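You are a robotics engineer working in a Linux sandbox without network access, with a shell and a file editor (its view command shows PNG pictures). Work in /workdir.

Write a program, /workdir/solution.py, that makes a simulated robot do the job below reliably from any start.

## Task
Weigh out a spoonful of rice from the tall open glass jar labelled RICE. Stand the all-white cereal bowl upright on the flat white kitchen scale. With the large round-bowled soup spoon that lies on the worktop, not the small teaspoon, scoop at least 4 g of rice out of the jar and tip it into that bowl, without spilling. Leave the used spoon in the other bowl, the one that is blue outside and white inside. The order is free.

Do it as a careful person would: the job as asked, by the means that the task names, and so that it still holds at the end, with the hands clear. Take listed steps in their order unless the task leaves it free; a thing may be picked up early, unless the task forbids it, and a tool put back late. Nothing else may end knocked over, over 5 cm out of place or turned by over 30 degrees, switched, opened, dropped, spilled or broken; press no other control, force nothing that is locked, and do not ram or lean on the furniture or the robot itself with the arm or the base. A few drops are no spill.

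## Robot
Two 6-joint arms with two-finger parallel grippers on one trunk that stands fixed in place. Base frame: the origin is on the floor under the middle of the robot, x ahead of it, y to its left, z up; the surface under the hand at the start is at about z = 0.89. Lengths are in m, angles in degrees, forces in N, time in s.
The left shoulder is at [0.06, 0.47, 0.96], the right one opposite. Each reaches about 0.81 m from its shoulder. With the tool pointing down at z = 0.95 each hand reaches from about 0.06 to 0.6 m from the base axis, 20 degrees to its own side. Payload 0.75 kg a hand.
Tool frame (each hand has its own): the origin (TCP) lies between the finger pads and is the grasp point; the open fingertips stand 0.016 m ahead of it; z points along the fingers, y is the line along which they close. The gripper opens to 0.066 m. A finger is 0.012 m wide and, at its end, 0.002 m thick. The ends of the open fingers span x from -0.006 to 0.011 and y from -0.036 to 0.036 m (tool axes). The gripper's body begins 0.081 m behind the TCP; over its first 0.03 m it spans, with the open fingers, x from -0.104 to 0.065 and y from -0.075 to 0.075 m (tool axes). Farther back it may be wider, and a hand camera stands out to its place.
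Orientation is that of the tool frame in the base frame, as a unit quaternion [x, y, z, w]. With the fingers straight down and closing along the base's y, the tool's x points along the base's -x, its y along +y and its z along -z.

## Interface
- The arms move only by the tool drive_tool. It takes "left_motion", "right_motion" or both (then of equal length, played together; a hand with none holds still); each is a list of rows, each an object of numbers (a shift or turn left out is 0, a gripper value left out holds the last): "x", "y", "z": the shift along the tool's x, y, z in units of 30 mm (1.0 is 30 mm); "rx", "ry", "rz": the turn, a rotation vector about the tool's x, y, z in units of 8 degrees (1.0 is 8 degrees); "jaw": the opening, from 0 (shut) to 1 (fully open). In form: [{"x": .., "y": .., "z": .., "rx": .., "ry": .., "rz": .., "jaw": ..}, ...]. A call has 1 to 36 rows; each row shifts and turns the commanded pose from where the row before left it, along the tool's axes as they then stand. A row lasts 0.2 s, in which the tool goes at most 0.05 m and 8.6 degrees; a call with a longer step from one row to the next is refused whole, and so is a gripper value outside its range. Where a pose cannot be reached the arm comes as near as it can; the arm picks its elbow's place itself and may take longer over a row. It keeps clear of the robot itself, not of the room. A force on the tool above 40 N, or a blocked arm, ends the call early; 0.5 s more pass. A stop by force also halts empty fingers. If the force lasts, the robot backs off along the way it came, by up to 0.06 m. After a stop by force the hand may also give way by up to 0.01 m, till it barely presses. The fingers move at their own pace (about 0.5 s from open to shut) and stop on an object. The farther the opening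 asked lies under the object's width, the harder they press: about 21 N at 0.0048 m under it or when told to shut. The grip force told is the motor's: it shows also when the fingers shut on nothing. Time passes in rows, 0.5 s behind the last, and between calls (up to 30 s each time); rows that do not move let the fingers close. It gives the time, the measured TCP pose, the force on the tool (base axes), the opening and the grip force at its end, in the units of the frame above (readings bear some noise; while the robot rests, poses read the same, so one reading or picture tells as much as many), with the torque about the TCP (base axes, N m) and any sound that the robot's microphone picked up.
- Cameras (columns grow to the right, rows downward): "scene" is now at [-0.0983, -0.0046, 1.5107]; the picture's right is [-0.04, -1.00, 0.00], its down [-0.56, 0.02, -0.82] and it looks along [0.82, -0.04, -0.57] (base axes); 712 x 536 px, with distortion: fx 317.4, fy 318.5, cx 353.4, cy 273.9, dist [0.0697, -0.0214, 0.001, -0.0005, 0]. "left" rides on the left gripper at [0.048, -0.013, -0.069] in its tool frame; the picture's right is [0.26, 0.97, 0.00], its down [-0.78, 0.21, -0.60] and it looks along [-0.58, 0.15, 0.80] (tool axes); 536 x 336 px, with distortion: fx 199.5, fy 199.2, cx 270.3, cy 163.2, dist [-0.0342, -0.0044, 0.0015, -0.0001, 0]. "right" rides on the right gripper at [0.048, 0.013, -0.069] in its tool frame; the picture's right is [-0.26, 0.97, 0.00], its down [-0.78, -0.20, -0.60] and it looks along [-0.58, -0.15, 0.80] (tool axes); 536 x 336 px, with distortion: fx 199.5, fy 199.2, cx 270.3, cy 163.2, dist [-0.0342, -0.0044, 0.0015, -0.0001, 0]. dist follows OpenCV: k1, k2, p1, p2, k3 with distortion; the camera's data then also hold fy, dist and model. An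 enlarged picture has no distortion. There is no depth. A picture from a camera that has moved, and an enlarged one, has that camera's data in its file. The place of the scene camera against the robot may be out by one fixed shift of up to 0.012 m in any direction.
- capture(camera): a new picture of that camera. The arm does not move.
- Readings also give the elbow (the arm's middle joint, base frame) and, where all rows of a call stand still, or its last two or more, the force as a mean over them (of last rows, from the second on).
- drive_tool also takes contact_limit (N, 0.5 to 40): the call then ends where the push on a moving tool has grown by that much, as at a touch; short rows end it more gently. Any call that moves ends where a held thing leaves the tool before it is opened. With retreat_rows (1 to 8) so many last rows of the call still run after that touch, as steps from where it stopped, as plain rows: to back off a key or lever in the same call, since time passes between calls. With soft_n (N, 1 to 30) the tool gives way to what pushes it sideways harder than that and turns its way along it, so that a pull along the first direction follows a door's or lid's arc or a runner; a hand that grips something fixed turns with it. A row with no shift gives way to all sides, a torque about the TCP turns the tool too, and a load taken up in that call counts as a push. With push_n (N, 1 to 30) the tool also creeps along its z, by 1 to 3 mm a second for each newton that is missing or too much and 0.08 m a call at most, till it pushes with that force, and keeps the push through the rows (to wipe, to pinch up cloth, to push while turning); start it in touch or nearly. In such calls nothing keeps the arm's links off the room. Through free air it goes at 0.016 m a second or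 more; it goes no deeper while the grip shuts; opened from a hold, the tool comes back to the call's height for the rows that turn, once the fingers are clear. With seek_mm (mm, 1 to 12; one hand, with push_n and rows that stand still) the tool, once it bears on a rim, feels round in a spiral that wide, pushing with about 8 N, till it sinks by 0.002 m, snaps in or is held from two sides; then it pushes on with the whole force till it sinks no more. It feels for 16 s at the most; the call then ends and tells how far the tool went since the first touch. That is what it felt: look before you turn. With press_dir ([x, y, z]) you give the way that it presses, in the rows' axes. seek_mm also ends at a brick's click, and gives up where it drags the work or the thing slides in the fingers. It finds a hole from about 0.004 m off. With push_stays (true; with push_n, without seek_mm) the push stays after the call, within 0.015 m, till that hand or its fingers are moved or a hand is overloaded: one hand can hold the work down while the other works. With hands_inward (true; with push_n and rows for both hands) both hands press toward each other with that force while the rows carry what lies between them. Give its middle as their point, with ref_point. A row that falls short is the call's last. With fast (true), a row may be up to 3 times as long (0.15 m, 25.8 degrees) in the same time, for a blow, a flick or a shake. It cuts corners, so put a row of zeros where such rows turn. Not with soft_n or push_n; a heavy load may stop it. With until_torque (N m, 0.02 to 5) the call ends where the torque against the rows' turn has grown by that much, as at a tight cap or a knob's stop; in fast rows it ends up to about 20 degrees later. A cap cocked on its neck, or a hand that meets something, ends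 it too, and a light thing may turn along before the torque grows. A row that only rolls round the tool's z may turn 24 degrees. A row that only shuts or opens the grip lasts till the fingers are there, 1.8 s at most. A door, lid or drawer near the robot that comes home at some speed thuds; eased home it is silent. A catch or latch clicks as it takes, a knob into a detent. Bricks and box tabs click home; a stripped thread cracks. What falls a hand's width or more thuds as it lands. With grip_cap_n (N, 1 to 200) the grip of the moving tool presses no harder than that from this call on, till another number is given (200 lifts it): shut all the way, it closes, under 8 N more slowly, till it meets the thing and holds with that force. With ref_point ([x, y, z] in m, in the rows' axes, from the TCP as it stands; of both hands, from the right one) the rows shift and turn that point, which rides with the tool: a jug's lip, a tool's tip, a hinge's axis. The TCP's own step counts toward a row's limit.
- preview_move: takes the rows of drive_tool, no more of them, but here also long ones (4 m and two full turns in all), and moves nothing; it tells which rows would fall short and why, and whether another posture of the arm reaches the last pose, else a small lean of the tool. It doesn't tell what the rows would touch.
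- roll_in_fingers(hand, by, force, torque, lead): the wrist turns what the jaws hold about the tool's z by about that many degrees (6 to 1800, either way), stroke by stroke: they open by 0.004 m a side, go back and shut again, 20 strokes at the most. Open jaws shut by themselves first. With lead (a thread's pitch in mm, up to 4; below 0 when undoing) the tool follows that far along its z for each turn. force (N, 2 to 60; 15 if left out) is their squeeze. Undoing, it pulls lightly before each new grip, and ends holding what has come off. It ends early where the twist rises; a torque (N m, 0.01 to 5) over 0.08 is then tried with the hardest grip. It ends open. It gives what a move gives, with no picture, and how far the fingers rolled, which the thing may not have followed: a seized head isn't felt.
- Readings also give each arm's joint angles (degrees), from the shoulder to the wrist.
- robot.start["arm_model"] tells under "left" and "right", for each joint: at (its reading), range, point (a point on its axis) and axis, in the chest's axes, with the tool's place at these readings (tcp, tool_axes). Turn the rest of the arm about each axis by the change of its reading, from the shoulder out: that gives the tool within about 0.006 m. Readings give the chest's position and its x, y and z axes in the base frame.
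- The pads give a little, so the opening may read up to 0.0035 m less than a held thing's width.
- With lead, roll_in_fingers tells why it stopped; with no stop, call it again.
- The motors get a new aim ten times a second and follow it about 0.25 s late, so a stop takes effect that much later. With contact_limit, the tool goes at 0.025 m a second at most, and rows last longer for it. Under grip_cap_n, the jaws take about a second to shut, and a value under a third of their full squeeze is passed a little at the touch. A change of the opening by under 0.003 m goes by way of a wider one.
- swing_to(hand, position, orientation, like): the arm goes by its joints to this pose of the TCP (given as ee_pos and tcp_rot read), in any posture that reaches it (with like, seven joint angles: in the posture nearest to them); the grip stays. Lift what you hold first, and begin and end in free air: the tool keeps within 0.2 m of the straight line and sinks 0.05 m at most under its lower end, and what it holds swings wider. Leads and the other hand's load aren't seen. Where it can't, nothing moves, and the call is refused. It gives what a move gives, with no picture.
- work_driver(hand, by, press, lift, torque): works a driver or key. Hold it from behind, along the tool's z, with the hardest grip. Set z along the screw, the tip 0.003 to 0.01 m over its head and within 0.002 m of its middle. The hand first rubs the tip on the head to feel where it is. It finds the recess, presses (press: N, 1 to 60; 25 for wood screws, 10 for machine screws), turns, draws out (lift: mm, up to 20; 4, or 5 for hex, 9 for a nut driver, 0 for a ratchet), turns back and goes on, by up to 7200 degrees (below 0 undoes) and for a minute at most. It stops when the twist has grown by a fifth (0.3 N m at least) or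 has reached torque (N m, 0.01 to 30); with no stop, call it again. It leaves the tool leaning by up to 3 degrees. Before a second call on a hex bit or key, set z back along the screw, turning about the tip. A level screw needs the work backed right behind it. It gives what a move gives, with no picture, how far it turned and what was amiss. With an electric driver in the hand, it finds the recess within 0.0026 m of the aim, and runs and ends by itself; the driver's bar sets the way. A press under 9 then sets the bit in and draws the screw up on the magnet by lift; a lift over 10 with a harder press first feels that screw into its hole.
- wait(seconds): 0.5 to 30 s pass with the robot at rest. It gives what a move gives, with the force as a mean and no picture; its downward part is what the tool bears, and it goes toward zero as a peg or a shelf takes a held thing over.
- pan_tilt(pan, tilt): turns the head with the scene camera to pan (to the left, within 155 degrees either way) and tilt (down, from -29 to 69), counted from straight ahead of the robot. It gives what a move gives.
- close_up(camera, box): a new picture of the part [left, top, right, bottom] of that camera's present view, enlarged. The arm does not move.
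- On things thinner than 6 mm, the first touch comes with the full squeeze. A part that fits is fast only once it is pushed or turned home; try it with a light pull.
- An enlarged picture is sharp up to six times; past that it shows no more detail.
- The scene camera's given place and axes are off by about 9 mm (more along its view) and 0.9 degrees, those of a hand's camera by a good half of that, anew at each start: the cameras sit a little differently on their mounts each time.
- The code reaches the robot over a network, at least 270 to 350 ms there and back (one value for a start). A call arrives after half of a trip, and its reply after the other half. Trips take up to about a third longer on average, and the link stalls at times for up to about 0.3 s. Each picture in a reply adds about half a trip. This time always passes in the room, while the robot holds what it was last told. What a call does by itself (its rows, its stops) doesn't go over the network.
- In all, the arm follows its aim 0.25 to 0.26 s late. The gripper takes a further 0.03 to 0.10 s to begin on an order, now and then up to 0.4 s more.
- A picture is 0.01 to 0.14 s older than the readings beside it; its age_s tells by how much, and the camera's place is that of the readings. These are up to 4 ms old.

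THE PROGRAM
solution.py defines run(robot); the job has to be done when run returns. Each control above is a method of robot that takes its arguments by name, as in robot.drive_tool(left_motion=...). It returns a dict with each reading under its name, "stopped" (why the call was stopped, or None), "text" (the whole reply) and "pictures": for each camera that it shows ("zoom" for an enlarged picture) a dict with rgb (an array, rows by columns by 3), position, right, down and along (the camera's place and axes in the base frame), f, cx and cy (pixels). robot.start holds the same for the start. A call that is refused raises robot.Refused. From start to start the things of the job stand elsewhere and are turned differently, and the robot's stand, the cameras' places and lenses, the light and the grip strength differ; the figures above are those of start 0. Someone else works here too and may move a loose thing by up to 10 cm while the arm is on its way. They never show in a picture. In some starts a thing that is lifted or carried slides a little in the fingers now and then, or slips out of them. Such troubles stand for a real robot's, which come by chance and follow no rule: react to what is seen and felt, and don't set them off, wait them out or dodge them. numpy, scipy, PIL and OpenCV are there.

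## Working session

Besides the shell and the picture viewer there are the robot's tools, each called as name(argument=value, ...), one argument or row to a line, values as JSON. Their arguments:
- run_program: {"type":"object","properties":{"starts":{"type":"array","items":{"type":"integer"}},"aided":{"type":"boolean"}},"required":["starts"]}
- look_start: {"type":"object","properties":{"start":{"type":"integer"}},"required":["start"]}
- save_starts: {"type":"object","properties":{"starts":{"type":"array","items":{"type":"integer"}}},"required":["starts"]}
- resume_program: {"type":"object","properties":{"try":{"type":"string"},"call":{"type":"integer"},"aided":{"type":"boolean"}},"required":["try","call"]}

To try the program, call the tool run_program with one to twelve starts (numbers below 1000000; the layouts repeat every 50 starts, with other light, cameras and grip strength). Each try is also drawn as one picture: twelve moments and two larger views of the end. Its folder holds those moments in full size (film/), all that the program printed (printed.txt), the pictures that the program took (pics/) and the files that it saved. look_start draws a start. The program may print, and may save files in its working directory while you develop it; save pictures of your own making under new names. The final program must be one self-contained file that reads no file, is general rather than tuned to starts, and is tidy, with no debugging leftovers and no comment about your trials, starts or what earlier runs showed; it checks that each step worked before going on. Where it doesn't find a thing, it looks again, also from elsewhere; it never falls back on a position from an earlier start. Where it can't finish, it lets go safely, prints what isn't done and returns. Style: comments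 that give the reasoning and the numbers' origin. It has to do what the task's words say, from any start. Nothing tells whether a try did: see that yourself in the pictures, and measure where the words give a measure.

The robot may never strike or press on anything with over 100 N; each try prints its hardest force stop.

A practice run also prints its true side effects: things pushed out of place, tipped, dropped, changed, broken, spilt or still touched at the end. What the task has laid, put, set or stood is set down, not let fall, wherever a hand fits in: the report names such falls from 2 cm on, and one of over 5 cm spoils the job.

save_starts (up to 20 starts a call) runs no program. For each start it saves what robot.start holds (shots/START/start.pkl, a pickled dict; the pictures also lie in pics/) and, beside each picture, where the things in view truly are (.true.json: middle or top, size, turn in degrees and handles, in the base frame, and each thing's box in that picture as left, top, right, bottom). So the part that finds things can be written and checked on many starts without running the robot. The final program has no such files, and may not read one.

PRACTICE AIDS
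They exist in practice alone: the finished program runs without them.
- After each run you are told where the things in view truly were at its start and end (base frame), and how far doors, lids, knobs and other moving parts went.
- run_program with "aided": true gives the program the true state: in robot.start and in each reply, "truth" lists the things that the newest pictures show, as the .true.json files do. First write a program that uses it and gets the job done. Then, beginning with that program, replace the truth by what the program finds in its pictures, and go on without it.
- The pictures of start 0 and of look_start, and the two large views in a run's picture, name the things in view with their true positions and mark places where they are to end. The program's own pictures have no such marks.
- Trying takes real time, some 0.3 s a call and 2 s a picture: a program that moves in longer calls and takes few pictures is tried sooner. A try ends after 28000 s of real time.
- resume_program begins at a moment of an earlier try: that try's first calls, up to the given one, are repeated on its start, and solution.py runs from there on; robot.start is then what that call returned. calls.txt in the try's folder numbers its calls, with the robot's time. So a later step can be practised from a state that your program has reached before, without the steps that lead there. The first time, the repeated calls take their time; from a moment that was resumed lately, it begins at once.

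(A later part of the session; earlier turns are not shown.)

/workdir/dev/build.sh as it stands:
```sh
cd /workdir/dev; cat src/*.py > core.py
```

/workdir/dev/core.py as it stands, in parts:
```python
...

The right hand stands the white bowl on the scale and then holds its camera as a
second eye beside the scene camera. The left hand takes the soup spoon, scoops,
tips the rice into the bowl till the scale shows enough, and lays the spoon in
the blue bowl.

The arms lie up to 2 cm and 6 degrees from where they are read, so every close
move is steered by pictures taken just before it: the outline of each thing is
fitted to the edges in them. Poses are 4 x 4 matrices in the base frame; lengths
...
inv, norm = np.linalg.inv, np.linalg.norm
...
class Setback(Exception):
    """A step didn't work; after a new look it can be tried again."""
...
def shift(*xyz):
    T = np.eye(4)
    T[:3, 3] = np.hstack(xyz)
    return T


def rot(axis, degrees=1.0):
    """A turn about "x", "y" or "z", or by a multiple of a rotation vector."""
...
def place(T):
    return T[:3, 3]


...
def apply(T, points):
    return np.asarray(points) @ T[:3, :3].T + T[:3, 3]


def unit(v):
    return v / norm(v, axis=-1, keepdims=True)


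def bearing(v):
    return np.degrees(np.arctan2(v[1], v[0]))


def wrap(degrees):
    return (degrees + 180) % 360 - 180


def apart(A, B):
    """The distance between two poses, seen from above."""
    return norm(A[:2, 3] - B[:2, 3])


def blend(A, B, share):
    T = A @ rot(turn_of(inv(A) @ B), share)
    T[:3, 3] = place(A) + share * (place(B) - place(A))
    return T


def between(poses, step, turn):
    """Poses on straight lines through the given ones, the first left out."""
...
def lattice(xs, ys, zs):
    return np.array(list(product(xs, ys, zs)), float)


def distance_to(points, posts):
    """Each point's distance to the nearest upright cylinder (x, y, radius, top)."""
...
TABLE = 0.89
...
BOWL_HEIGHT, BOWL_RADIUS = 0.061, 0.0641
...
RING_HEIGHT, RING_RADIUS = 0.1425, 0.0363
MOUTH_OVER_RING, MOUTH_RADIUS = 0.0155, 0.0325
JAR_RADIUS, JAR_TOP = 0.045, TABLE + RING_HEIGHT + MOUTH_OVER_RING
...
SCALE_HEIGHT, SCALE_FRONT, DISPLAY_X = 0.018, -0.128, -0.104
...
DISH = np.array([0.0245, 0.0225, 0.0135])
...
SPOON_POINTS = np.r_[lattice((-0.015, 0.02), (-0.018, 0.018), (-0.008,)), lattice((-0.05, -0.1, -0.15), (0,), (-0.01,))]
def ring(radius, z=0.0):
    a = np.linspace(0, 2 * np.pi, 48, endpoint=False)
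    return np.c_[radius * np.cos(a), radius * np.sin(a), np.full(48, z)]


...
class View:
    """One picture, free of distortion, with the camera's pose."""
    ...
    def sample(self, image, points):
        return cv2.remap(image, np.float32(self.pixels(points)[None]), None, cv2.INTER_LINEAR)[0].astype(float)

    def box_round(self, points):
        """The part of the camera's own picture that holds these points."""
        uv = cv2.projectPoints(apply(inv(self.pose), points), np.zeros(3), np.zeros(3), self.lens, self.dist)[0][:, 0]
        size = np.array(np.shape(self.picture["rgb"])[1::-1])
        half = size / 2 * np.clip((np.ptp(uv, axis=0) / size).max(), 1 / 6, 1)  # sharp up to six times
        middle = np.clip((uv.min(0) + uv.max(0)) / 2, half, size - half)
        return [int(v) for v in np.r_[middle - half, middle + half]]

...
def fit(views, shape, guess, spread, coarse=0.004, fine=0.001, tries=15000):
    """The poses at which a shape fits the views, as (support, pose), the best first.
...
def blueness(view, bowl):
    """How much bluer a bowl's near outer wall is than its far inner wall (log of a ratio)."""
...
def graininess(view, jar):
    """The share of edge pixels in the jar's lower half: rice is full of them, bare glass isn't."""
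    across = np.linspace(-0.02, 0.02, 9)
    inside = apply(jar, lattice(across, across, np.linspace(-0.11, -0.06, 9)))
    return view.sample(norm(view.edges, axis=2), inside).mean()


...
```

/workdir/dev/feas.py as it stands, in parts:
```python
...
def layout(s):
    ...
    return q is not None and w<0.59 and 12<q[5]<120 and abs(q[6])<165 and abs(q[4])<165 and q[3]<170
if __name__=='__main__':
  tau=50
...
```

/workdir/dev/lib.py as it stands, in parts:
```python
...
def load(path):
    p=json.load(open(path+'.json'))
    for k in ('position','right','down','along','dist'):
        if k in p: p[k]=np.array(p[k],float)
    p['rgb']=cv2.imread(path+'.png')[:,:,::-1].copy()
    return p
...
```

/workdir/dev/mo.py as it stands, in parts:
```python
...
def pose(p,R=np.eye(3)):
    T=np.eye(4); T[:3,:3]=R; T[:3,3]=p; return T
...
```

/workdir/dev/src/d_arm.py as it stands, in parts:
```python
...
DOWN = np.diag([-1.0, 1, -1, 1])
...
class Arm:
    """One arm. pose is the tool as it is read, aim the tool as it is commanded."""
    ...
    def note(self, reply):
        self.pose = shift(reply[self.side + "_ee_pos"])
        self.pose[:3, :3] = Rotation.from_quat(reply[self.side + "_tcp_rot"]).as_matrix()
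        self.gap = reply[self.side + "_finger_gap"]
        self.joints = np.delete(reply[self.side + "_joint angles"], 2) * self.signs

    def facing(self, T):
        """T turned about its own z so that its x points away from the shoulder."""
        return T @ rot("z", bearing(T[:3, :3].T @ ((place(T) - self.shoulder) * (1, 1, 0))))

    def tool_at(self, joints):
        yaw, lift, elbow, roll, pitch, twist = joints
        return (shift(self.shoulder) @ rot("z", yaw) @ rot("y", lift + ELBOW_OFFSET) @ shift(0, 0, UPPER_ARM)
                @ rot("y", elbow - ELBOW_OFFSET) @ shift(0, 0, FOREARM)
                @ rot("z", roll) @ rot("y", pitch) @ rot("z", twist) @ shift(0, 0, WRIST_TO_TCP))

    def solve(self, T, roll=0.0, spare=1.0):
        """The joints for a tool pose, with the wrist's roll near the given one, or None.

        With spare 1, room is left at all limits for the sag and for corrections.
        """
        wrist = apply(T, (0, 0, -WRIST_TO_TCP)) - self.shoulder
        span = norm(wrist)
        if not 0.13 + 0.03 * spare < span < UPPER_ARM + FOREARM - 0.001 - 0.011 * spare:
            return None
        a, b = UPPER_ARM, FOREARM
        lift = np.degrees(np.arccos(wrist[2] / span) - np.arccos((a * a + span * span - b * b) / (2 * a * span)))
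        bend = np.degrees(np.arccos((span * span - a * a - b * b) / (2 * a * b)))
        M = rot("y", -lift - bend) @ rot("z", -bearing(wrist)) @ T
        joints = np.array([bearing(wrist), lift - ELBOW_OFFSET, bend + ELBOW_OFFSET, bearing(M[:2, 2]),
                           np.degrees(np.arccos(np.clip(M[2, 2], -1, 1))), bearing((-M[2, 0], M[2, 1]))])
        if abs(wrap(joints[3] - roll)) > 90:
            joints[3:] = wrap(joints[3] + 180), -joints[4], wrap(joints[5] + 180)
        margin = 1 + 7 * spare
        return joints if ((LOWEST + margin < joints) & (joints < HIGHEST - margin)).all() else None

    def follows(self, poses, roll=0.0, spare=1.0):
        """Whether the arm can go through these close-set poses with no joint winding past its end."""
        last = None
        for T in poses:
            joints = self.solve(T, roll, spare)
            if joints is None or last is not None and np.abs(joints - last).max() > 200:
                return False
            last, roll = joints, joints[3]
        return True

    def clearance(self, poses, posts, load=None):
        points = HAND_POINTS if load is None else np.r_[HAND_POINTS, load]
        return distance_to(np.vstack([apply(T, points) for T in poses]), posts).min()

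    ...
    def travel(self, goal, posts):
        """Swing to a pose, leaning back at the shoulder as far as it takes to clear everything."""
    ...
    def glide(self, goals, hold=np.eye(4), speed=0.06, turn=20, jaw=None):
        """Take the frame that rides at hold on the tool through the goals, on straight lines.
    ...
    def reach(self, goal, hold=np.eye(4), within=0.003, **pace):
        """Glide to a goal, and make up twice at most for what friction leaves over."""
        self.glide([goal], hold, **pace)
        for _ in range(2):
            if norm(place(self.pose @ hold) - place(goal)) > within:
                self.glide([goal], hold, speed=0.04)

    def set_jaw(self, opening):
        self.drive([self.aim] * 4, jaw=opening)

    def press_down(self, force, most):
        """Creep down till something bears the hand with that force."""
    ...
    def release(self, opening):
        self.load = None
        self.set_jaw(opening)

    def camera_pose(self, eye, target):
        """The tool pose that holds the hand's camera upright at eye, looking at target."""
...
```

```bash
cd /workdir/dev; python3 - <<'E'
s=open('src/d_arm.py').read()
s=s.replace('''    def solve(self, T, roll=0.0, spare=1.0):
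        """The joints for a tool pose, with the wrist's roll near the given one, or None.

        With spare 1, room is left at all limits for the sag and for corrections.
        """''','''    def solve(self, T, roll=None, spare=1.0):
        """The joints for a tool pose, or None.

        Of the wrist's two postures, that nearer to a given roll is taken, else the
        one pitched forward unless it needs a large roll. With spare 1, room is left
        at all limits for the sag and for corrections.
        """''')
s=s.replace("if abs(wrap(joints[3] - roll)) > 90:","if abs(joints[3]) > 125 if roll is None else abs(wrap(joints[3] - roll)) > 90:")
s=s.replace("def follows(self, poses, roll=0.0, spare=1.0)","def follows(self, poses, roll=None, spare=1.0)")
open('src/d_arm.py','w').write(s)
E
cat > src/e_eyes.py <<'E'
# ------------------------------------------------------------ finding things

# size: half of what a close-up must hold; turn: how far it may be turned, either
# way; least: the support that a true find has; test: what tells it from others.
Kind = namedtuple("Kind", "shape height size turn least test")
KINDS = {
    "white bowl": Kind(bowl_shape, BOWL_HEIGHT, 0.08, 0, 0.40, lambda view, T: blueness(view, T) < 0.2),
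    "blue bowl": Kind(bowl_shape, BOWL_HEIGHT, 0.08, 0, 0.40, lambda view, T: blueness(view, T) > 0.2),
    "jar": Kind(jar_shape, RING_HEIGHT, 0.09, 0, 0.40, lambda view, T: graininess(view, T) > 0.1),
    "scale": Kind(scale_shape, SCALE_HEIGHT, 0.14, 45, 0.40, lambda view, T: True),
    "spoon": Kind(spoon_shape, DISH[2], 0.15, 180, 0.45, lambda view, T: True),
}
RIMS = {"jar": ring_shape, "white bowl": bowl_shape, "blue bowl": bowl_shape}
WORKTOP_MIDDLE, WORKTOP_SPREAD = (0.48, 0.0), (0.30, 0.62)  # as far as the hands reach

DIGITS = """
"""


def around(T, size):
    return apply(T, np.r_[np.eye(3), -np.eye(3)] * size)


class Eyes:
    """The cameras, and where the things were last seen."""

    def __init__(self, robot):
        self.robot = robot
        self.fix = {camera: np.eye(4) for camera in ("scene", "left", "right")}
        self.wide, self.seen = {}, {}
        self.calibrated = False

    def forget_calibration(self):
        self.fix = dict.fromkeys(self.fix, np.eye(4))
        self.calibrated = False

    def turn_head(self, pan, tilt):
        self.robot.pan_tilt(pan=pan, tilt=tilt)
        self.forget_calibration()

    def look(self, camera):
        self.wide[camera] = View(self.robot.capture(camera=camera)["pictures"][camera], self.fix[camera])
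        return self.wide[camera]

    def close_up(self, camera, points):
        """An enlarged picture of the points, from a camera that hasn't moved since its last look."""
        reply = self.robot.close_up(camera=camera, box=self.wide[camera].box_round(points))
        return View(reply["pictures"]["zoom"], self.fix[camera])

    def search(self, name, camera, height=None):
        """Look for a thing all over the worktop; tell whether it was found."""
        kind, wide = KINDS[name], self.wide[camera]
        z = TABLE + (kind.height if height is None else height)
        lean = 2 if camera == "scene" else 6  # how far that camera's axes may be off
        likely = fit([wide], kind.shape, shift(WORKTOP_MIDDLE, z), (*WORKTOP_SPREAD, 0, 0, 0, kind.turn),
                     coarse=0.007, fine=0.003, tries=30000 + 1000 * kind.turn)
        for _, rough in [f for f in likely if kind.test(wide, f[1])][:4]:
            view = self.close_up(camera, around(rough, kind.size))
            support, T = fit([view], kind.shape, rough, (0.03, 0.03, 0.03, lean, lean, min(kind.turn, 8)))[0]
            if support > kind.least and kind.test(view, T):
                # Its height is known better than its distance.
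                ray = place(T) - view.eye
                self.seen[name] = shift(view.eye + ray * (z - view.eye[2]) / ray[2]) @ rot("z", bearing(T[:2, 0]))
                return True
        return False

    def posts(self, but=()):
        """The things as upright cylinders to keep clear of."""
        posts = []
        for name, T in self.seen.items():
            if name in but or name == "spoon":
                continue
            if name == "scale":
                posts += [(*apply(T, (x, 0, 0))[:2], 0.1, T[2, 3]) for x in (-0.06, 0.025)]
            else:
                posts.append((*T[:2, 3], JAR_RADIUS, JAR_TOP) if name == "jar" else (*T[:2, 3], BOWL_RADIUS, T[2, 3]))
        return np.reshape(posts, (-1, 4))

    def clutter(self):
        """Posts for whatever else darkens the worktop near the spoon, taken to be as tall as a mug."""
        view, spoon = self.wide["scene"], self.seen["spoon"]
        steps = np.arange(-0.4, 0.4, 0.015)
        cells = lattice(steps, steps, (TABLE,)) + place(spoon) * (1, 1, 0)
        cells = cells[cells[:, 0] > self.front_edge() + 0.01]
        grey = view.sample(cv2.blur(view.rgb, (5, 5)), cells).mean(1)
        cells = cells[(0 < grey) & (grey < 0.5 * np.median(grey[norm(cells - place(spoon), axis=1) < 0.2]))]
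        known = np.r_[self.posts(), [(*apply(spoon, (x, 0, 0))[:2], 0.02, TABLE) for x in np.linspace(0, -0.15, 6)]]
        for share in np.linspace(0, 0.3, 12):  # leave out what the known things hide
            cells = cells[distance_to(cells + share * (view.eye - cells), known) > 0.02]
        return np.c_[cells[:, :2], np.tile((0.01, TABLE + 0.1), (len(cells), 1))]

    def front_edge(self):
        """The worktop reaches at least as far forward as the scale that stands on it."""
        return apply(self.seen["scale"], (SCALE_FRONT, 0, 0))[0]

    def calibrate(self):
        """Make the scene camera and the right hand's camera agree, by the three rims that both see.

        The rims are level and of known size and height, which leaves only a common
        shift and turn along the worktop open; the cameras' given poses settle that.
        """
        self.forget_calibration()
        cameras, names, sightings = ("scene", "right"), list(RIMS), []
        for c, camera in enumerate(cameras):
            eye, lean = self.look(camera).eye, (2, 7)[c]
            for n, name in enumerate(names):
                doubt = 0.025 + np.radians(lean) * norm(place(self.seen[name]) - eye) * c
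                view = self.close_up(camera, around(self.seen[name], BOWL_RADIUS + doubt))
                support, T = fit([view], RIMS[name], self.seen[name], (doubt, doubt, doubt, lean, lean, 0), tries=60000)[0]
                if support > 0.35:
                    sightings.append((c, n, T))
        if len(sightings) < 2 * len(names):
            raise Setback("the two cameras don't both see the jar and the bowls")
        eyes = [self.wide[camera].eye for camera in cameras]

        def unpack(x):
            fixes = [shift(eye + p[:3]) @ rot(p[3:]) @ shift(-eye) for eye, p in zip(eyes, x[:12].reshape(2, 6))]
            return fixes, [shift(d, 0) @ self.seen[name] for name, d in zip(names, x[12:].reshape(-1, 2))]

        def misfits(x):
            fixes, rims = unpack(x)
            out = [x[:12] / np.repeat([0.009, 0.9, 0.012, 4], 3)]  # how far each camera's pose tends to be off
            for c, n, T in sightings:
                miss, ray = apply(fixes[c], place(T)) - place(rims[n]), unit(place(T) - eyes[c])
                # A rim's direction is seen to 0.5 mm, its distance to 10 mm, its tilt to 1 degree.
                out += [(miss - 0.95 * ray * (miss @ ray)) / 0.0005, (fixes[c] @ T)[:2, 2] / np.radians(1)]
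            return np.hstack(out)

        result = least_squares(misfits, np.zeros(12 + 2 * len(names)))
        if np.abs(result.fun).max() > 5:
            raise Setback("the two cameras disagree")
        fixes, rims = unpack(result.x)
        self.seen.update(zip(names, rims))
        for camera, fix in zip(cameras, fixes):
            self.fix[camera] = fix
            self.wide[camera] = View(self.wide[camera].picture, fix)
        self.calibrated = True

    def spoon_at(self, name, guess, spread):
        """The held spoon's pose from both cameras, or None; the rim under it must still be in place."""
        rim = self.seen[name]
        points = np.r_[around(rim, BOWL_RADIUS), around(guess, 0.03 + spread[0]), around(guess @ shift(-0.08, 0, 0), 0.03)]
        views = [self.close_up(camera, points) for camera in ("scene", "right")]
        support, T = fit(views, RIMS[name], rim, (0.015, 0.015, 0, 0, 0, 0), tries=1000)[0]
        if support < 0.3:
            raise Setback(f"the {name} is no longer where it was")
        self.seen[name] = T
        support, T = fit(views, held_spoon_shape, guess, spread, tries=40000)[0]
        return T if support > 0.4 else None

    def read_scale(self):
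        """The grams on the display, or None."""
        return None


E
cat > src/f_job.py <<'E'
# ------------------------------------------------------------------ the job

LEAST_GRAMS = 5  # two readings rounded to the gram that lie 5 apart are at least 4 g apart
CARRY_Z = JAR_TOP + 0.055  # the spoon may truly be 0.02 m lower than it is read
CARRY_PITCH = 8  # rice stays on the spoon far beyond this, and the wrist keeps off its straight posture

# The pinch on the white bowl's rim, leaning with its wall, in the frame of the rim facing away from the arm.
RIM_GRIP = shift(-0.061, 0, -0.008) @ rot("y", -18) @ rot("z", 90) @ DOWN
BOWL_POINTS = np.r_[ring(BOWL_RADIUS)[::6], ring(0.03, -BOWL_HEIGHT)[::12]]


def spoon_grip(lean, x=-0.099, turned=0):
    """The tool in the spoon's frame: fingertips on the worktop, leaning toward the dish."""
    return shift(x, 0, -DISH[2]) @ rot("y", -lean) @ rot("z", turned) @ DOWN @ shift(-0.008, 0, -0.016)


def scoop_path(steepest):
    """The dish's way down into the rice and out again, as (forward, down from the mouth, pitch).

    The handle's underside runs 10 degrees flatter than the dish and 0.0105 m over
    its middle. That sets how deep the dish can be at each pitch with the handle
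    still 4 mm off the near side of the mouth. The forward shifts keep the tip as
    far off the wall, which widens under the neck.
    """
    def deepest(forward, pitch):
        slope = np.radians(pitch - 10)
        return ((MOUTH_RADIUS + forward) * np.sin(slope) + 0.0105 - 0.004) / np.cos(slope)

    push = 0.017 + (57 - steepest) * 0.0002
    down = [(0, 0.003, steepest - 10), (0.004, 0.022, steepest - 4)]
    rest = [(s, deepest(s, p), p) for s, p in ((0.008, steepest - 3), (push, steepest), (0.019, (steepest + 38) / 2),
                                               (0.018, 38), (0.012, 33))]
    return down, rest + [(0.005, 0.014, 27), (0, -0.003, 20), (0, -0.03, CARRY_PITCH + 4)]


class Job:
    def __init__(self, robot):
        self.left, self.right, self.eyes = Arm(robot, "left"), Arm(robot, "right"), Eyes(robot)
        self.seen = self.eyes.seen
        self.hold = None  # the spoon in the left tool's frame, as last seen
        self.empty = None  # the scale's reading with the empty bowl
        self.grams, self.spoonfuls, self.spoon_laid = 0, 0, False

    # Looking round

    def park(self, arm):
        """Beside the worktop's middle and high up, out of the scene camera's view."""
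        arm.travel(shift(0.27, 0.6 * arm.outward, 1.2) @ rot("y", -20) @ DOWN, self.eyes.posts())

    def find(self, name):
        """Find a thing with the scene camera, else with the head turned, else with a free hand's camera."""
        for head in (None, (20, 38), (-20, 38), (0, 42)):
            if head:
                self.eyes.turn_head(*head)
            self.eyes.look("scene")
            if self.eyes.search(name, "scene"):
                return
            if name == "spoon":  # it can lie behind the jar, and turning the head doesn't change that
                break
        for arm in (self.left, self.right):
            if arm.load is not None:
                continue
            self.eyes.forget_calibration()
            for x, y in ((0.36, 0.48), (0.30, 0.30)):
                arm.travel(arm.camera_pose((x, y * arm.outward, 1.2), (0.46, 0.28 * arm.outward, TABLE)), self.eyes.posts())
                self.eyes.look(arm.side)
                found = self.eyes.search(name, arm.side)
                if found:
                    break
            self.park(arm)
            if found:
                return
        raise Setback(f"the {name} isn't to be seen")

    def survey(self):
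        self.park(self.right)
        if self.left.load is None:
            self.park(self.left)
        self.eyes.turn_head(0, 42)
        for name in ("scale", "jar", "blue bowl"):
            self.find(name)
        self.find_white_bowl()

    def find_white_bowl(self):
        """Tell whether it stands on the middle of the scale."""
        self.find("white bowl")
        bowl, eye = self.seen["white bowl"], self.eyes.wide["scene"].eye
        raised = shift((eye - place(bowl)) * SCALE_HEIGHT / (eye[2] - bowl[2, 3])) @ bowl
        if (np.abs(apply(inv(self.seen["scale"]), place(raised))[:2]) < 0.085).all():
            self.seen["white bowl"] = raised

    def bowl_is_on_scale(self):
        return apart(self.seen["white bowl"], self.seen["scale"]) < 0.03

    def steer(self, arm, shape, thing, least, spread):
        """A thing as the hand's own camera sees it; that is true to the fingers whatever the arm's error."""
        support, T = fit([self.eyes.look(arm.side)], shape, thing, spread, tries=40000)[0]
        if support < least:
            raise Setback(f"the {arm.side} hand doesn't see the thing where it was")
        return T

    # The white bowl

    def stand_bowl_on_scale(self):
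        arm, eyes = self.right, self.eyes
        eyes.forget_calibration()
        bowl = arm.facing(self.seen["white bowl"])
        arm.set_jaw(1.0)
        arm.travel(bowl @ RIM_GRIP @ shift(0, 0, -0.09), eyes.posts())
        bowl = self.steer(arm, bowl_shape, bowl, 0.35, (0.04, 0.04, 0.03, 7, 7, 0))
        arm.reach(bowl @ RIM_GRIP @ shift(0, 0, -0.04), jaw=0.7)
        bowl = self.steer(arm, bowl_shape, bowl, 0.35, (0.015, 0.015, 0.015, 4, 4, 0))
        arm.reach(bowl @ RIM_GRIP)
        arm.grip(apply(inv(RIM_GRIP), BOWL_POINTS))
        # What the hand found out about its own error holds roughly at the scale too.
        error = place(bowl) - place(self.seen["white bowl"])
        hold = inv(arm.pose) @ bowl
        arm.reach(shift(0, 0, 0.08) @ bowl, hold, within=0.015)
        del self.seen["white bowl"]

        def over_pan(height):
            return arm.facing(shift(place(self.seen["scale"]) + error + (0, 0, BOWL_HEIGHT + height)))

        arm.reach(over_pan(0.05), hold, within=0.01, speed=0.1)
        eyes.look("scene")
        eyes.search("scale", "scene")
        hold = inv(arm.pose) @ self.steer(arm, bowl_shape, arm.pose @ hold, 0.3, (0.02, 0.02, 0.03, 15, 25, 0))
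        arm.reach(over_pan(0.05), hold, within=0.01)
        arm.reach(over_pan(0.012), hold, speed=0.04)
        arm.press_down(2, 0.05)
        arm.release(0.5)
        arm.glide([arm.pose @ shift(0, 0, -0.07)])
        self.seen["white bowl"] = shift(0, 0, BOWL_HEIGHT) @ self.seen["scale"]
        self.park(arm)
        self.find_white_bowl()
        if not self.bowl_is_on_scale():
            raise Setback("the white bowl doesn't stand on the middle of the scale")

    def post_second_eye(self):
        """Hold the right hand's camera to the right of the scale, looking across the scene camera's view."""
        pan = place(self.seen["scale"])
        self.right.set_jaw(1.0)
        self.right.travel(self.right.camera_pose(pan + (0.01, -0.3, 0.36), pan + (0.01, 0, 0.03)), self.eyes.posts())
        self.eyes.calibrate()

    # Taking the spoon

    def steepest_scoop(self, hold):
        """The steepest dive into the jar that the left arm reaches, with the spoon held so."""
        for steepest in range(57, 38, -2):
            if self.left.follows([self.in_jar(*p) @ inv(hold) for p in sum(scoop_path(steepest), [])]):
                return steepest
        return 0

    def can_grip(self, spoon, grip, posts):
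        poses = between([shift(0, 0, 0.06) @ spoon @ grip, spoon @ grip], 0.02, 10)
        return self.left.follows(poses) and self.left.clearance(poses, posts) > 0.015

    def take_spoon(self):
        # The hand leans toward the dish so that it stands upright at the dive. Past
        # 52 degrees its camera would meet the worktop; a far jar needs all of that.
        grip = spoon_grip(46)
        if self.steepest_scoop(inv(grip)) < 50:
            grip = spoon_grip(52)
        self.find("spoon")
        posts = np.r_[self.eyes.posts(), self.eyes.clutter()]
        if not self.can_grip(self.seen["spoon"], grip, posts):
            self.turn_spoon(grip, posts)
            self.park(self.left)
            self.find("spoon")
        self.pinch_spoon(grip, posts)
        self.left.glide([shift(0, 0, 0.06) @ self.left.pose], speed=0.04)

    def pinch_spoon(self, grip, posts):
        arm, spoon = self.left, self.seen["spoon"]
        arm.set_jaw(1.0)
        arm.travel(shift(0, 0, 0.06) @ spoon @ grip, posts)
        spoon = self.steer(arm, spoon_shape, spoon, 0.35, (0.035, 0.035, 0.025, 7, 7, 10))
        arm.reach(shift(0, 0, 0.025) @ spoon @ grip)
        spoon = self.steer(arm, spoon_shape, spoon, 0.35, (0.015, 0.015, 0.012, 4, 4, 5))
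        arm.reach(shift(0, 0, 0.008) @ spoon @ grip, speed=0.03, jaw=0.55)
        arm.press_down(4, 0.04)
        arm.grip(apply(inv(grip), SPOON_POINTS))
        self.hold = inv(grip)

    def turn_spoon(self, final_grip, posts):
        """Lay the spoon, held from above, where the leaning hand can take it."""
        arm, spoon = self.left, self.seen["spoon"]
        grips = [spoon_grip(lean, -0.075, turned) for lean in (0, 20, -20) for turned in (0, 180)]
        grips = [grip for grip in grips if self.can_grip(spoon, grip, posts)]
        pivot = shift(-0.075, 0, 0)
        start, ways = spoon @ pivot, []
        for move, askew in product(lattice(*[np.linspace(-0.12, 0.12, 9)] * 2, (0,)), (-60, -40, -25, 25)):
            end = arm.facing(shift(place(start) + move)) @ rot("z", askew)
            turn = wrap(bearing(end[:2, 0]) - bearing(start[:2, 0]))
            ways += [(norm(move) + 0.0004 * abs(t), move, t) for t in (turn, turn - 360 * np.sign(turn))]
        for _, move, turn in sorted(ways, key=lambda way: way[0]):
            way = [shift(k * move) @ start @ rot("z", k * turn) @ inv(pivot) for k in np.linspace(0, 1, 13)]
            swept, laid = np.vstack([apply(T, SPOON_POINTS) for T in way]), apply(way[-1], SPOON_POINTS)
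            room = min(0.025, distance_to(apply(spoon, SPOON_POINTS), posts).min() - 0.002)
            if (laid[:, 0].min() < self.front_edge() + 0.03 or distance_to(swept, posts).min() < room
                    or distance_to(laid, posts).min() < 0.04
                    or not all(self.can_grip(shift(d) @ way[-1], final_grip, posts)
                               for d in lattice((-0.015, 0.015), (-0.015, 0.015), (0,)))):
                continue
            for grip in grips:
                tools = [shift(0, 0, 0.025) @ T @ grip for T in way]
                if arm.follows(tools) and arm.clearance(tools, posts) > 0.015:
                    self.pinch_spoon(grip, posts)
                    error = shift(place(arm.pose) - place(spoon @ grip))
                    arm.glide([error @ T for T in tools], turn=35)
                    arm.press_down(4, 0.06)
                    arm.release(0.6)
                    arm.glide([shift(0, 0, 0.05) @ arm.pose])
                    return
        raise Setback("there is no room to take the spoon")

    # Using the spoon

    def in_jar(self, forward, down, pitch):
        return self.left.facing(self.seen["jar"]) @ shift(forward, 0, MOUTH_OVER_RING - down) @ rot("y", pitch)

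    def over_jar(self):
        return self.in_jar(0, JAR_TOP - CARRY_Z, CARRY_PITCH)

    def see_hold(self, name, doubt):
        """Look where the spoon truly is, within doubt (m) of where it should be; tell whether it was seen."""
        tool = self.left.pose
        T = self.eyes.spoon_at(name, tool @ self.hold, (doubt, doubt, doubt, 900 * doubt, 400 * doubt, 400 * doubt))
        if T is not None:
            self.hold = inv(tool) @ T
        return T is not None

    def must_see_hold(self, name):
        for nudge in (0, 0.02):
            if nudge:
                self.left.glide([shift(0, 0, nudge) @ self.left.pose])
            if self.see_hold(name, 0.035):
                return
        raise Setback("the spoon in the hand isn't to be seen")

    def scoop(self):
        arm = self.left
        self.must_see_hold("jar")
        level_hold, level_pitch = self.hold, CARRY_PITCH
        arm.reach(self.in_jar(-0.003, -0.032, 35), self.hold)
        if not self.see_hold("jar", 0.02):
            self.must_see_hold("jar")
        steepest = self.steepest_scoop(self.hold)
        if not steepest:
            raise Setback("the jar is too far off to scoop")
        down, rest = scoop_path(steepest)
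        arm.reach(self.in_jar(-0.003, -0.028, 35), self.hold, speed=0.03)
        arm.glide([self.in_jar(*p) for p in down], self.hold, speed=0.03, turn=15)
        self.see_hold("jar", 0.01)
        # The arm's error changes with its posture: go from that of the steep spoon back to that of the level one.
        steep_pitch, tools = down[-1][2], []
        for p in rest:
            share = np.clip((steep_pitch - p[2]) / (steep_pitch - level_pitch), 0, 1)
            tools.append(self.in_jar(*p) @ inv(blend(self.hold, level_hold, share)))
        arm.glide(tools, speed=0.025, turn=12)
        self.hold = level_hold
        arm.glide([self.over_jar()], self.hold, speed=0.04)

    def best_path(self, path_of, options, posts, load=None):
        """Of the spoon's paths that the arm can follow, the first with ample room, else the roomiest."""
        best = (0.005, None)
        for option in options:
            tools = [T @ inv(self.hold) for T in between(path_of(*option), 0.03, 15)]
            if self.left.follows(tools):
                best = max(best, (self.left.clearance(tools, posts), option), key=lambda b: b[0])
                if best[0] > 0.035:
                    break
        if best[1] is None:
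            raise Setback("the left hand has no room at the bowl")
        return best[1]

    def pour(self):
        arm = self.left

        def path(askew, side):
            # The rice leaves between 50 and 75 degrees of roll, by the lower edge and a
            # little forward. The rising pitch keeps the handle off the rim.
            bowl = arm.facing(self.seen["white bowl"]) @ rot("z", askew)
            return [bowl @ shift(-0.006, 0.008 * side, z) @ rot("y", pitch) @ rot("x", side * roll)
                    for z, pitch, roll in ((CARRY_Z - bowl[2, 3], CARRY_PITCH, 0), (0.045, CARRY_PITCH, 0), (0.032, 10, 25),
                                           (0.025, 16, 50), (0.022, 21, 75), (0.022, 23, 100))]

        option = self.best_path(path, [(a, side) for side in (1, -1) for a in (10, 0, 20, 30, -10, 40, -20, 50, -30)],
                                self.eyes.posts())
        jar_hold = self.hold
        arm.glide(path(*option)[:1], self.hold)
        self.must_see_hold("white bowl")
        poses = path(*option)
        arm.glide(poses, self.hold, speed=0.04, turn=18)
        self.spoonfuls += 1
        arm.glide([poses[-1]] * 4 + poses[::-1], self.hold, turn=35)
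        self.hold = jar_hold
        arm.glide([self.over_jar()], self.hold, speed=0.1)

    def weigh(self):
        for _ in range(3):
            grams = self.eyes.read_scale()
            if grams is not None:
                return grams
        return None

    def lay_spoon_in_blue_bowl(self):
        arm = self.left

        def path(askew, pitch):
            # The spoon comes to rest at a pitch of 29 degrees, its dish 0.016 m past the middle
            # and 0.034 m under the rim; a flatter one must be let go from higher up.
            bowl = arm.facing(self.seen["blue bowl"]) @ rot("z", askew)
            return [bowl @ shift(0.016, 0, z) @ rot("y", pitch) for z in (0.05, -0.028 + 0.0015 * (29 - pitch))]

        option = self.best_path(path, [(a, p) for p in (29, 25, 21) for a in (0, 10, -10, 20, -20, 30, 40, 50)],
                                self.eyes.posts(but=["blue bowl"]))
        arm.travel(path(*option)[0] @ inv(self.hold), self.eyes.posts())
        self.must_see_hold("blue bowl")
        above, inside = path(*option)
        arm.glide([above, inside], self.hold, speed=0.04)
        arm.reach(inside, self.hold)
        arm.release(0.4)
        arm.glide([shift(0, 0, 0.02) @ arm.pose @ shift(0, 0, -0.05)])
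        self.park(arm)
        self.spoon_laid = True

    # The whole

    def enough_rice(self):
        return self.grams >= LEAST_GRAMS

    def carry_on(self):
        """Do whatever is still to be done."""
        self.survey()
        if not self.bowl_is_on_scale():
            self.stand_bowl_on_scale()
        if self.empty is None:
            self.empty = self.weigh()
        self.post_second_eye()
        if self.left.load is None:
            self.take_spoon()
        self.left.travel(self.over_jar() @ inv(self.hold), self.eyes.posts())
        while not self.enough_rice() and self.spoonfuls < 4:
            if not self.eyes.calibrated:
                self.post_second_eye()
            self.scoop()
            self.pour()
            now = self.weigh()
            self.grams = now - self.empty if None not in (now, self.empty) else 3 * self.spoonfuls
        self.lay_spoon_in_blue_bowl()
        self.park(self.right)

    def back_off(self):
        for arm in (self.left, self.right):
            if arm.pose[2, 3] < 1.08:
                if arm.load is None:
                    arm.set_jaw(0.6)
                arm.glide([shift(0, 0, 0.05) @ arm.pose])


def run(robot):
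    job = Job(robot)
    for _ in range(6):
        try:
            job.carry_on()
            return
        except Setback as setback:
            print("Setback:", setback)
            job.back_off()
E
sh build.sh
cat > mock.py <<'E'
"""kinematic mock: checks planning logic for all layouts"""
import sys,pickle,json,time,traceback
import core
from core import *
from feas import layout
np.set_printoptions(precision=4,suppress=True,linewidth=200)
class Robot:
    class Refused(Exception): pass
    def __init__(s,n,jit=None):
        s.start=pickle.load(open(f'/workdir/shots/{n}/start.pkl','rb')); L=layout(n)
        s.T={'white bowl':shift(L['W'][:2],.951),'blue bowl':shift(L['B'][:2],.951),'jar':shift(L['jar'][:2],1.0325),'scale':shift(L['pan']),'spoon':shift(L['sp'][:2],.9035)@rot('z',L['yaw'])@shift(.064,0,0)}
        if jit is not None: jit(s.T)
        s.mug=(L['pan'][0]+.232,L['pan'][1]+.64)
        s.arm={h:Arm(s,h) for h in('left','right')}; s.held={}; s.gap=dict(left=.066,right=.066); s.t=0; s.calls=0; s.pinches=0; s.minc=1; s.maxroll=0
    def reply(s):
        r={'stopped':None}; s.calls+=1
        for h,a in s.arm.items():
            r[h+'_ee_pos']=place(a.pose);r[h+'_tcp_rot']=Rotation.from_matrix(a.pose[:3,:3]).as_quat();r[h+'_finger_gap']=s.gap[h];r[h+'_joint angles']=np.insert(a.joints*a.signs,2,0)
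        return r
    def setp(s,h,T,q):
        a=s.arm[h]; a.pose=T;a.joints=q
        if h in s.held: s.T[s.held[h][0]]=T@s.held[h][1]
        s.minc=min(s.minc,a.clearance([T],[(*s.T['jar'][:2,3],.045,1.048),(*s.mug,.04,.985)]) if apart(T@shift(0,0,0),s.T['jar'])>.125 else 1)
    def swing_to(s,hand,position,orientation,like):
        a=s.arm[hand]; q=np.delete(like,2)*a.signs
        for p in np.linspace(a.joints,q,10): s.setp(hand,a.tool_at(p),p)
        s.t+=2.5; return s.reply()
    def pan_tilt(s,**k): return s.reply()
    def drive_tool(s,push_n=None,press_dir=None,**k):
        (key,rows),=k.items(); h=key[:-7]; a=s.arm[h]; assert 1<=len(rows)<=36
        for r in rows:
            d=np.array([r[c] for c in 'xyz'])*.03; w=np.array([r[c] for c in('rx','ry','rz')])*8
            assert norm(d)<=.05 and norm(w)<=8.6,(d,w)
            T=a.pose@shift(d)@rot(w); q=a.solve(T,a.joints[3],0); assert q is not None
            s.maxroll=max(s.maxroll,abs(q[3]-a.joints[3])); s.setp(h,T,q)
            if 'jaw' in r:
                n='spoon' if h=='left' else 'white bowl'
                if r['jaw']==0: s.gap[h]=.008; s.pinches+=(h not in s.held); s.held.setdefault(h,(n,inv(T)@s.T[n]))
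                else: s.gap[h]=.066*r['jaw']; s.held.pop(h,None)
        if push_n:
            dz=apply(a.pose,(.008,0,.016))[2]-.89 if h=='left' else s.T['white bowl'][2,3]-.969
            T=shift(0,0,-min(dz,.02))@a.pose; s.setp(h,T,a.solve(T,a.joints[3],0))
        s.t+=.2*len(rows)+1; return s.reply()
class MEyes(Eyes):
    def look(s,c):
        class V: eye=np.array([-.1,0,1.5])
        s.wide[c]=V; return V
    def search(s,name,camera,height=None):
        T=s.robot.T[name]; eye=np.array([-.1,0,1.5]); ray=place(T)-eye; z=TABLE+KINDS[name].height
        s.seen[name]=shift(eye+ray*(z-eye[2])/ray[2])@rot('z',bearing(T[:2,0])); return True
    def clutter(s): return np.array([(*s.robot.mug,.05,.99)])
    def calibrate(s): s.calibrated=True
    def spoon_at(s,name,guess,spread,*a): return s.robot.T['spoon']
    def read_scale(s,*a): s.n=getattr(s,'n',-1)+1; return 254+6*s.n
core.Eyes=MEyes
Job.steer=lambda s,arm,shape,thing,*a,**k: thing
def one(n,jit=None):
    r=Robot(n,jit); j=Job(r); t=time.time(); info=[]
    bp=j.best_path; j.best_path=lambda *a,**k:(info.append(bp(*a,**k)),info[-1])[1]
    ss=j.steepest_scoop; j.steepest_scoop=lambda *a:(info.append(ss(*a)),info[-1])[1]
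    try: j.carry_on(); res='ok'
    except Setback as e: res='FAIL '+str(e)+' '+str([f.name for f in traceback.extract_tb(e.__traceback__)][2:])
    print(n,res,'pinches',r.pinches-1,info,'t',int(r.t),'calls',r.calls,'minc',round(r.minc,3),'roll/row',int(r.maxroll),'cpu',round(time.time()-t,1),flush=True)
if __name__=='__main__':
    for n in (map(int,sys.argv[1:]) if sys.argv[1:] else range(50)): one(n)
E
python3 mock.py
```

```text
Traceback (most recent call last):
  File "/workdir/dev/mock.py", line 65, in <module>
    for n in (map(int,sys.argv[1:]) if sys.argv[1:] else range(50)): one(n)
                                                                     ~~~^^^
  File "/workdir/dev/mock.py", line 61, in one
    try: j.carry_on(); res='ok'
         ~~~~~~~~~~^^
  File "/workdir/dev/core.py", line 1062, in carry_on
    self.take_spoon()
    ~~~~~~~~~~~~~~~^^
  File "/workdir/dev/core.py", line 887, in take_spoon
    self.turn_spoon(grip, posts)
    ~~~~~~~~~~~~~~~^^^^^^^^^^^^^
  File "/workdir/dev/core.py", line 920, in turn_spoon
    if (laid[:, 0].min() < self.front_edge() + 0.03 or distance_to(swept, posts).min() < room
                           ^^^^^^^^^^^^^^^
AttributeError: 'Job' object has no attribute 'front_edge'
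```

```bash
cd /workdir/dev; ls -la . src; wc -l src/*.py; cat build.sh
```

```text
.:
total 144
drwxr-xr-x 4 agent agent  4096 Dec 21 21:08 .
drwxr-xr-x 8 agent agent  4096 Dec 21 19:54 ..
drwxr-xr-x 2 agent agent  4096 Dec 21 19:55 __pycache__
-rw-r--r-- 1 agent agent    40 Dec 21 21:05 build.sh
-rw-r--r-- 1 agent agent 51444 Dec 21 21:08 core.py
-rw-r--r-- 1 agent agent   927 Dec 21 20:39 f2.py
-rw-r--r-- 1 agent agent  2824 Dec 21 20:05 feas.py
-rw-r--r-- 1 agent agent  1759 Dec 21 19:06 lib.py
-rw-r--r-- 1 agent agent  5433 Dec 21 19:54 mo.py
-rw-r--r-- 1 agent agent  3912 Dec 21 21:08 mock.py
-rw-r--r-- 1 agent agent   446 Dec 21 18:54 mont.py
-rw-r--r-- 1 agent agent   769 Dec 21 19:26 pics.py
drwxr-xr-x 2 agent agent  4096 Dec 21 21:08 src
-rw-r--r-- 1 agent agent   410 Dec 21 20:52 t1.py
-rw-r--r-- 1 agent agent   514 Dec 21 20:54 t2.py
-rw-r--r-- 1 agent agent  1644 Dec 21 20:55 t3.py
-rw-r--r-- 1 agent agent  2073 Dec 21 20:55 t4.py
-rw-r--r-- 1 agent agent  2947 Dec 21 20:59 t5.py
-rw-r--r-- 1 agent agent   802 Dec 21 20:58 t6.py
-rw-r--r-- 1 agent agent   574 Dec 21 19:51 tp.py
-rw-r--r-- 1 agent agent 10210 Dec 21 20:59 vis.py

src:
total 72
drwxr-xr-x 2 agent agent  4096 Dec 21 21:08 .
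drwxr-xr-x 4 agent agent  4096 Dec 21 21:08 ..
-rw-r--r-- 1 agent agent  2861 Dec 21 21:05 a_geom.py
-rw-r--r-- 1 agent agent  4638 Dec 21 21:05 b_things.py
-rw-r--r-- 1 agent agent  8677 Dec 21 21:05 c_vision.py
-rw-r--r-- 1 agent agent 10007 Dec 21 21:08 d_arm.py
-rw-r--r-- 1 agent agent  7962 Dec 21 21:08 e_eyes.py
-rw-r--r-- 1 agent agent 17299 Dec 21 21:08 f_job.py
  102 src/a_geom.py
  103 src/b_things.py
  162 src/c_vision.py
  197 src/d_arm.py
  155 src/e_eyes.py
  371 src/f_job.py
 1090 total
cd /workdir/dev; cat src/*.py > core.py
```

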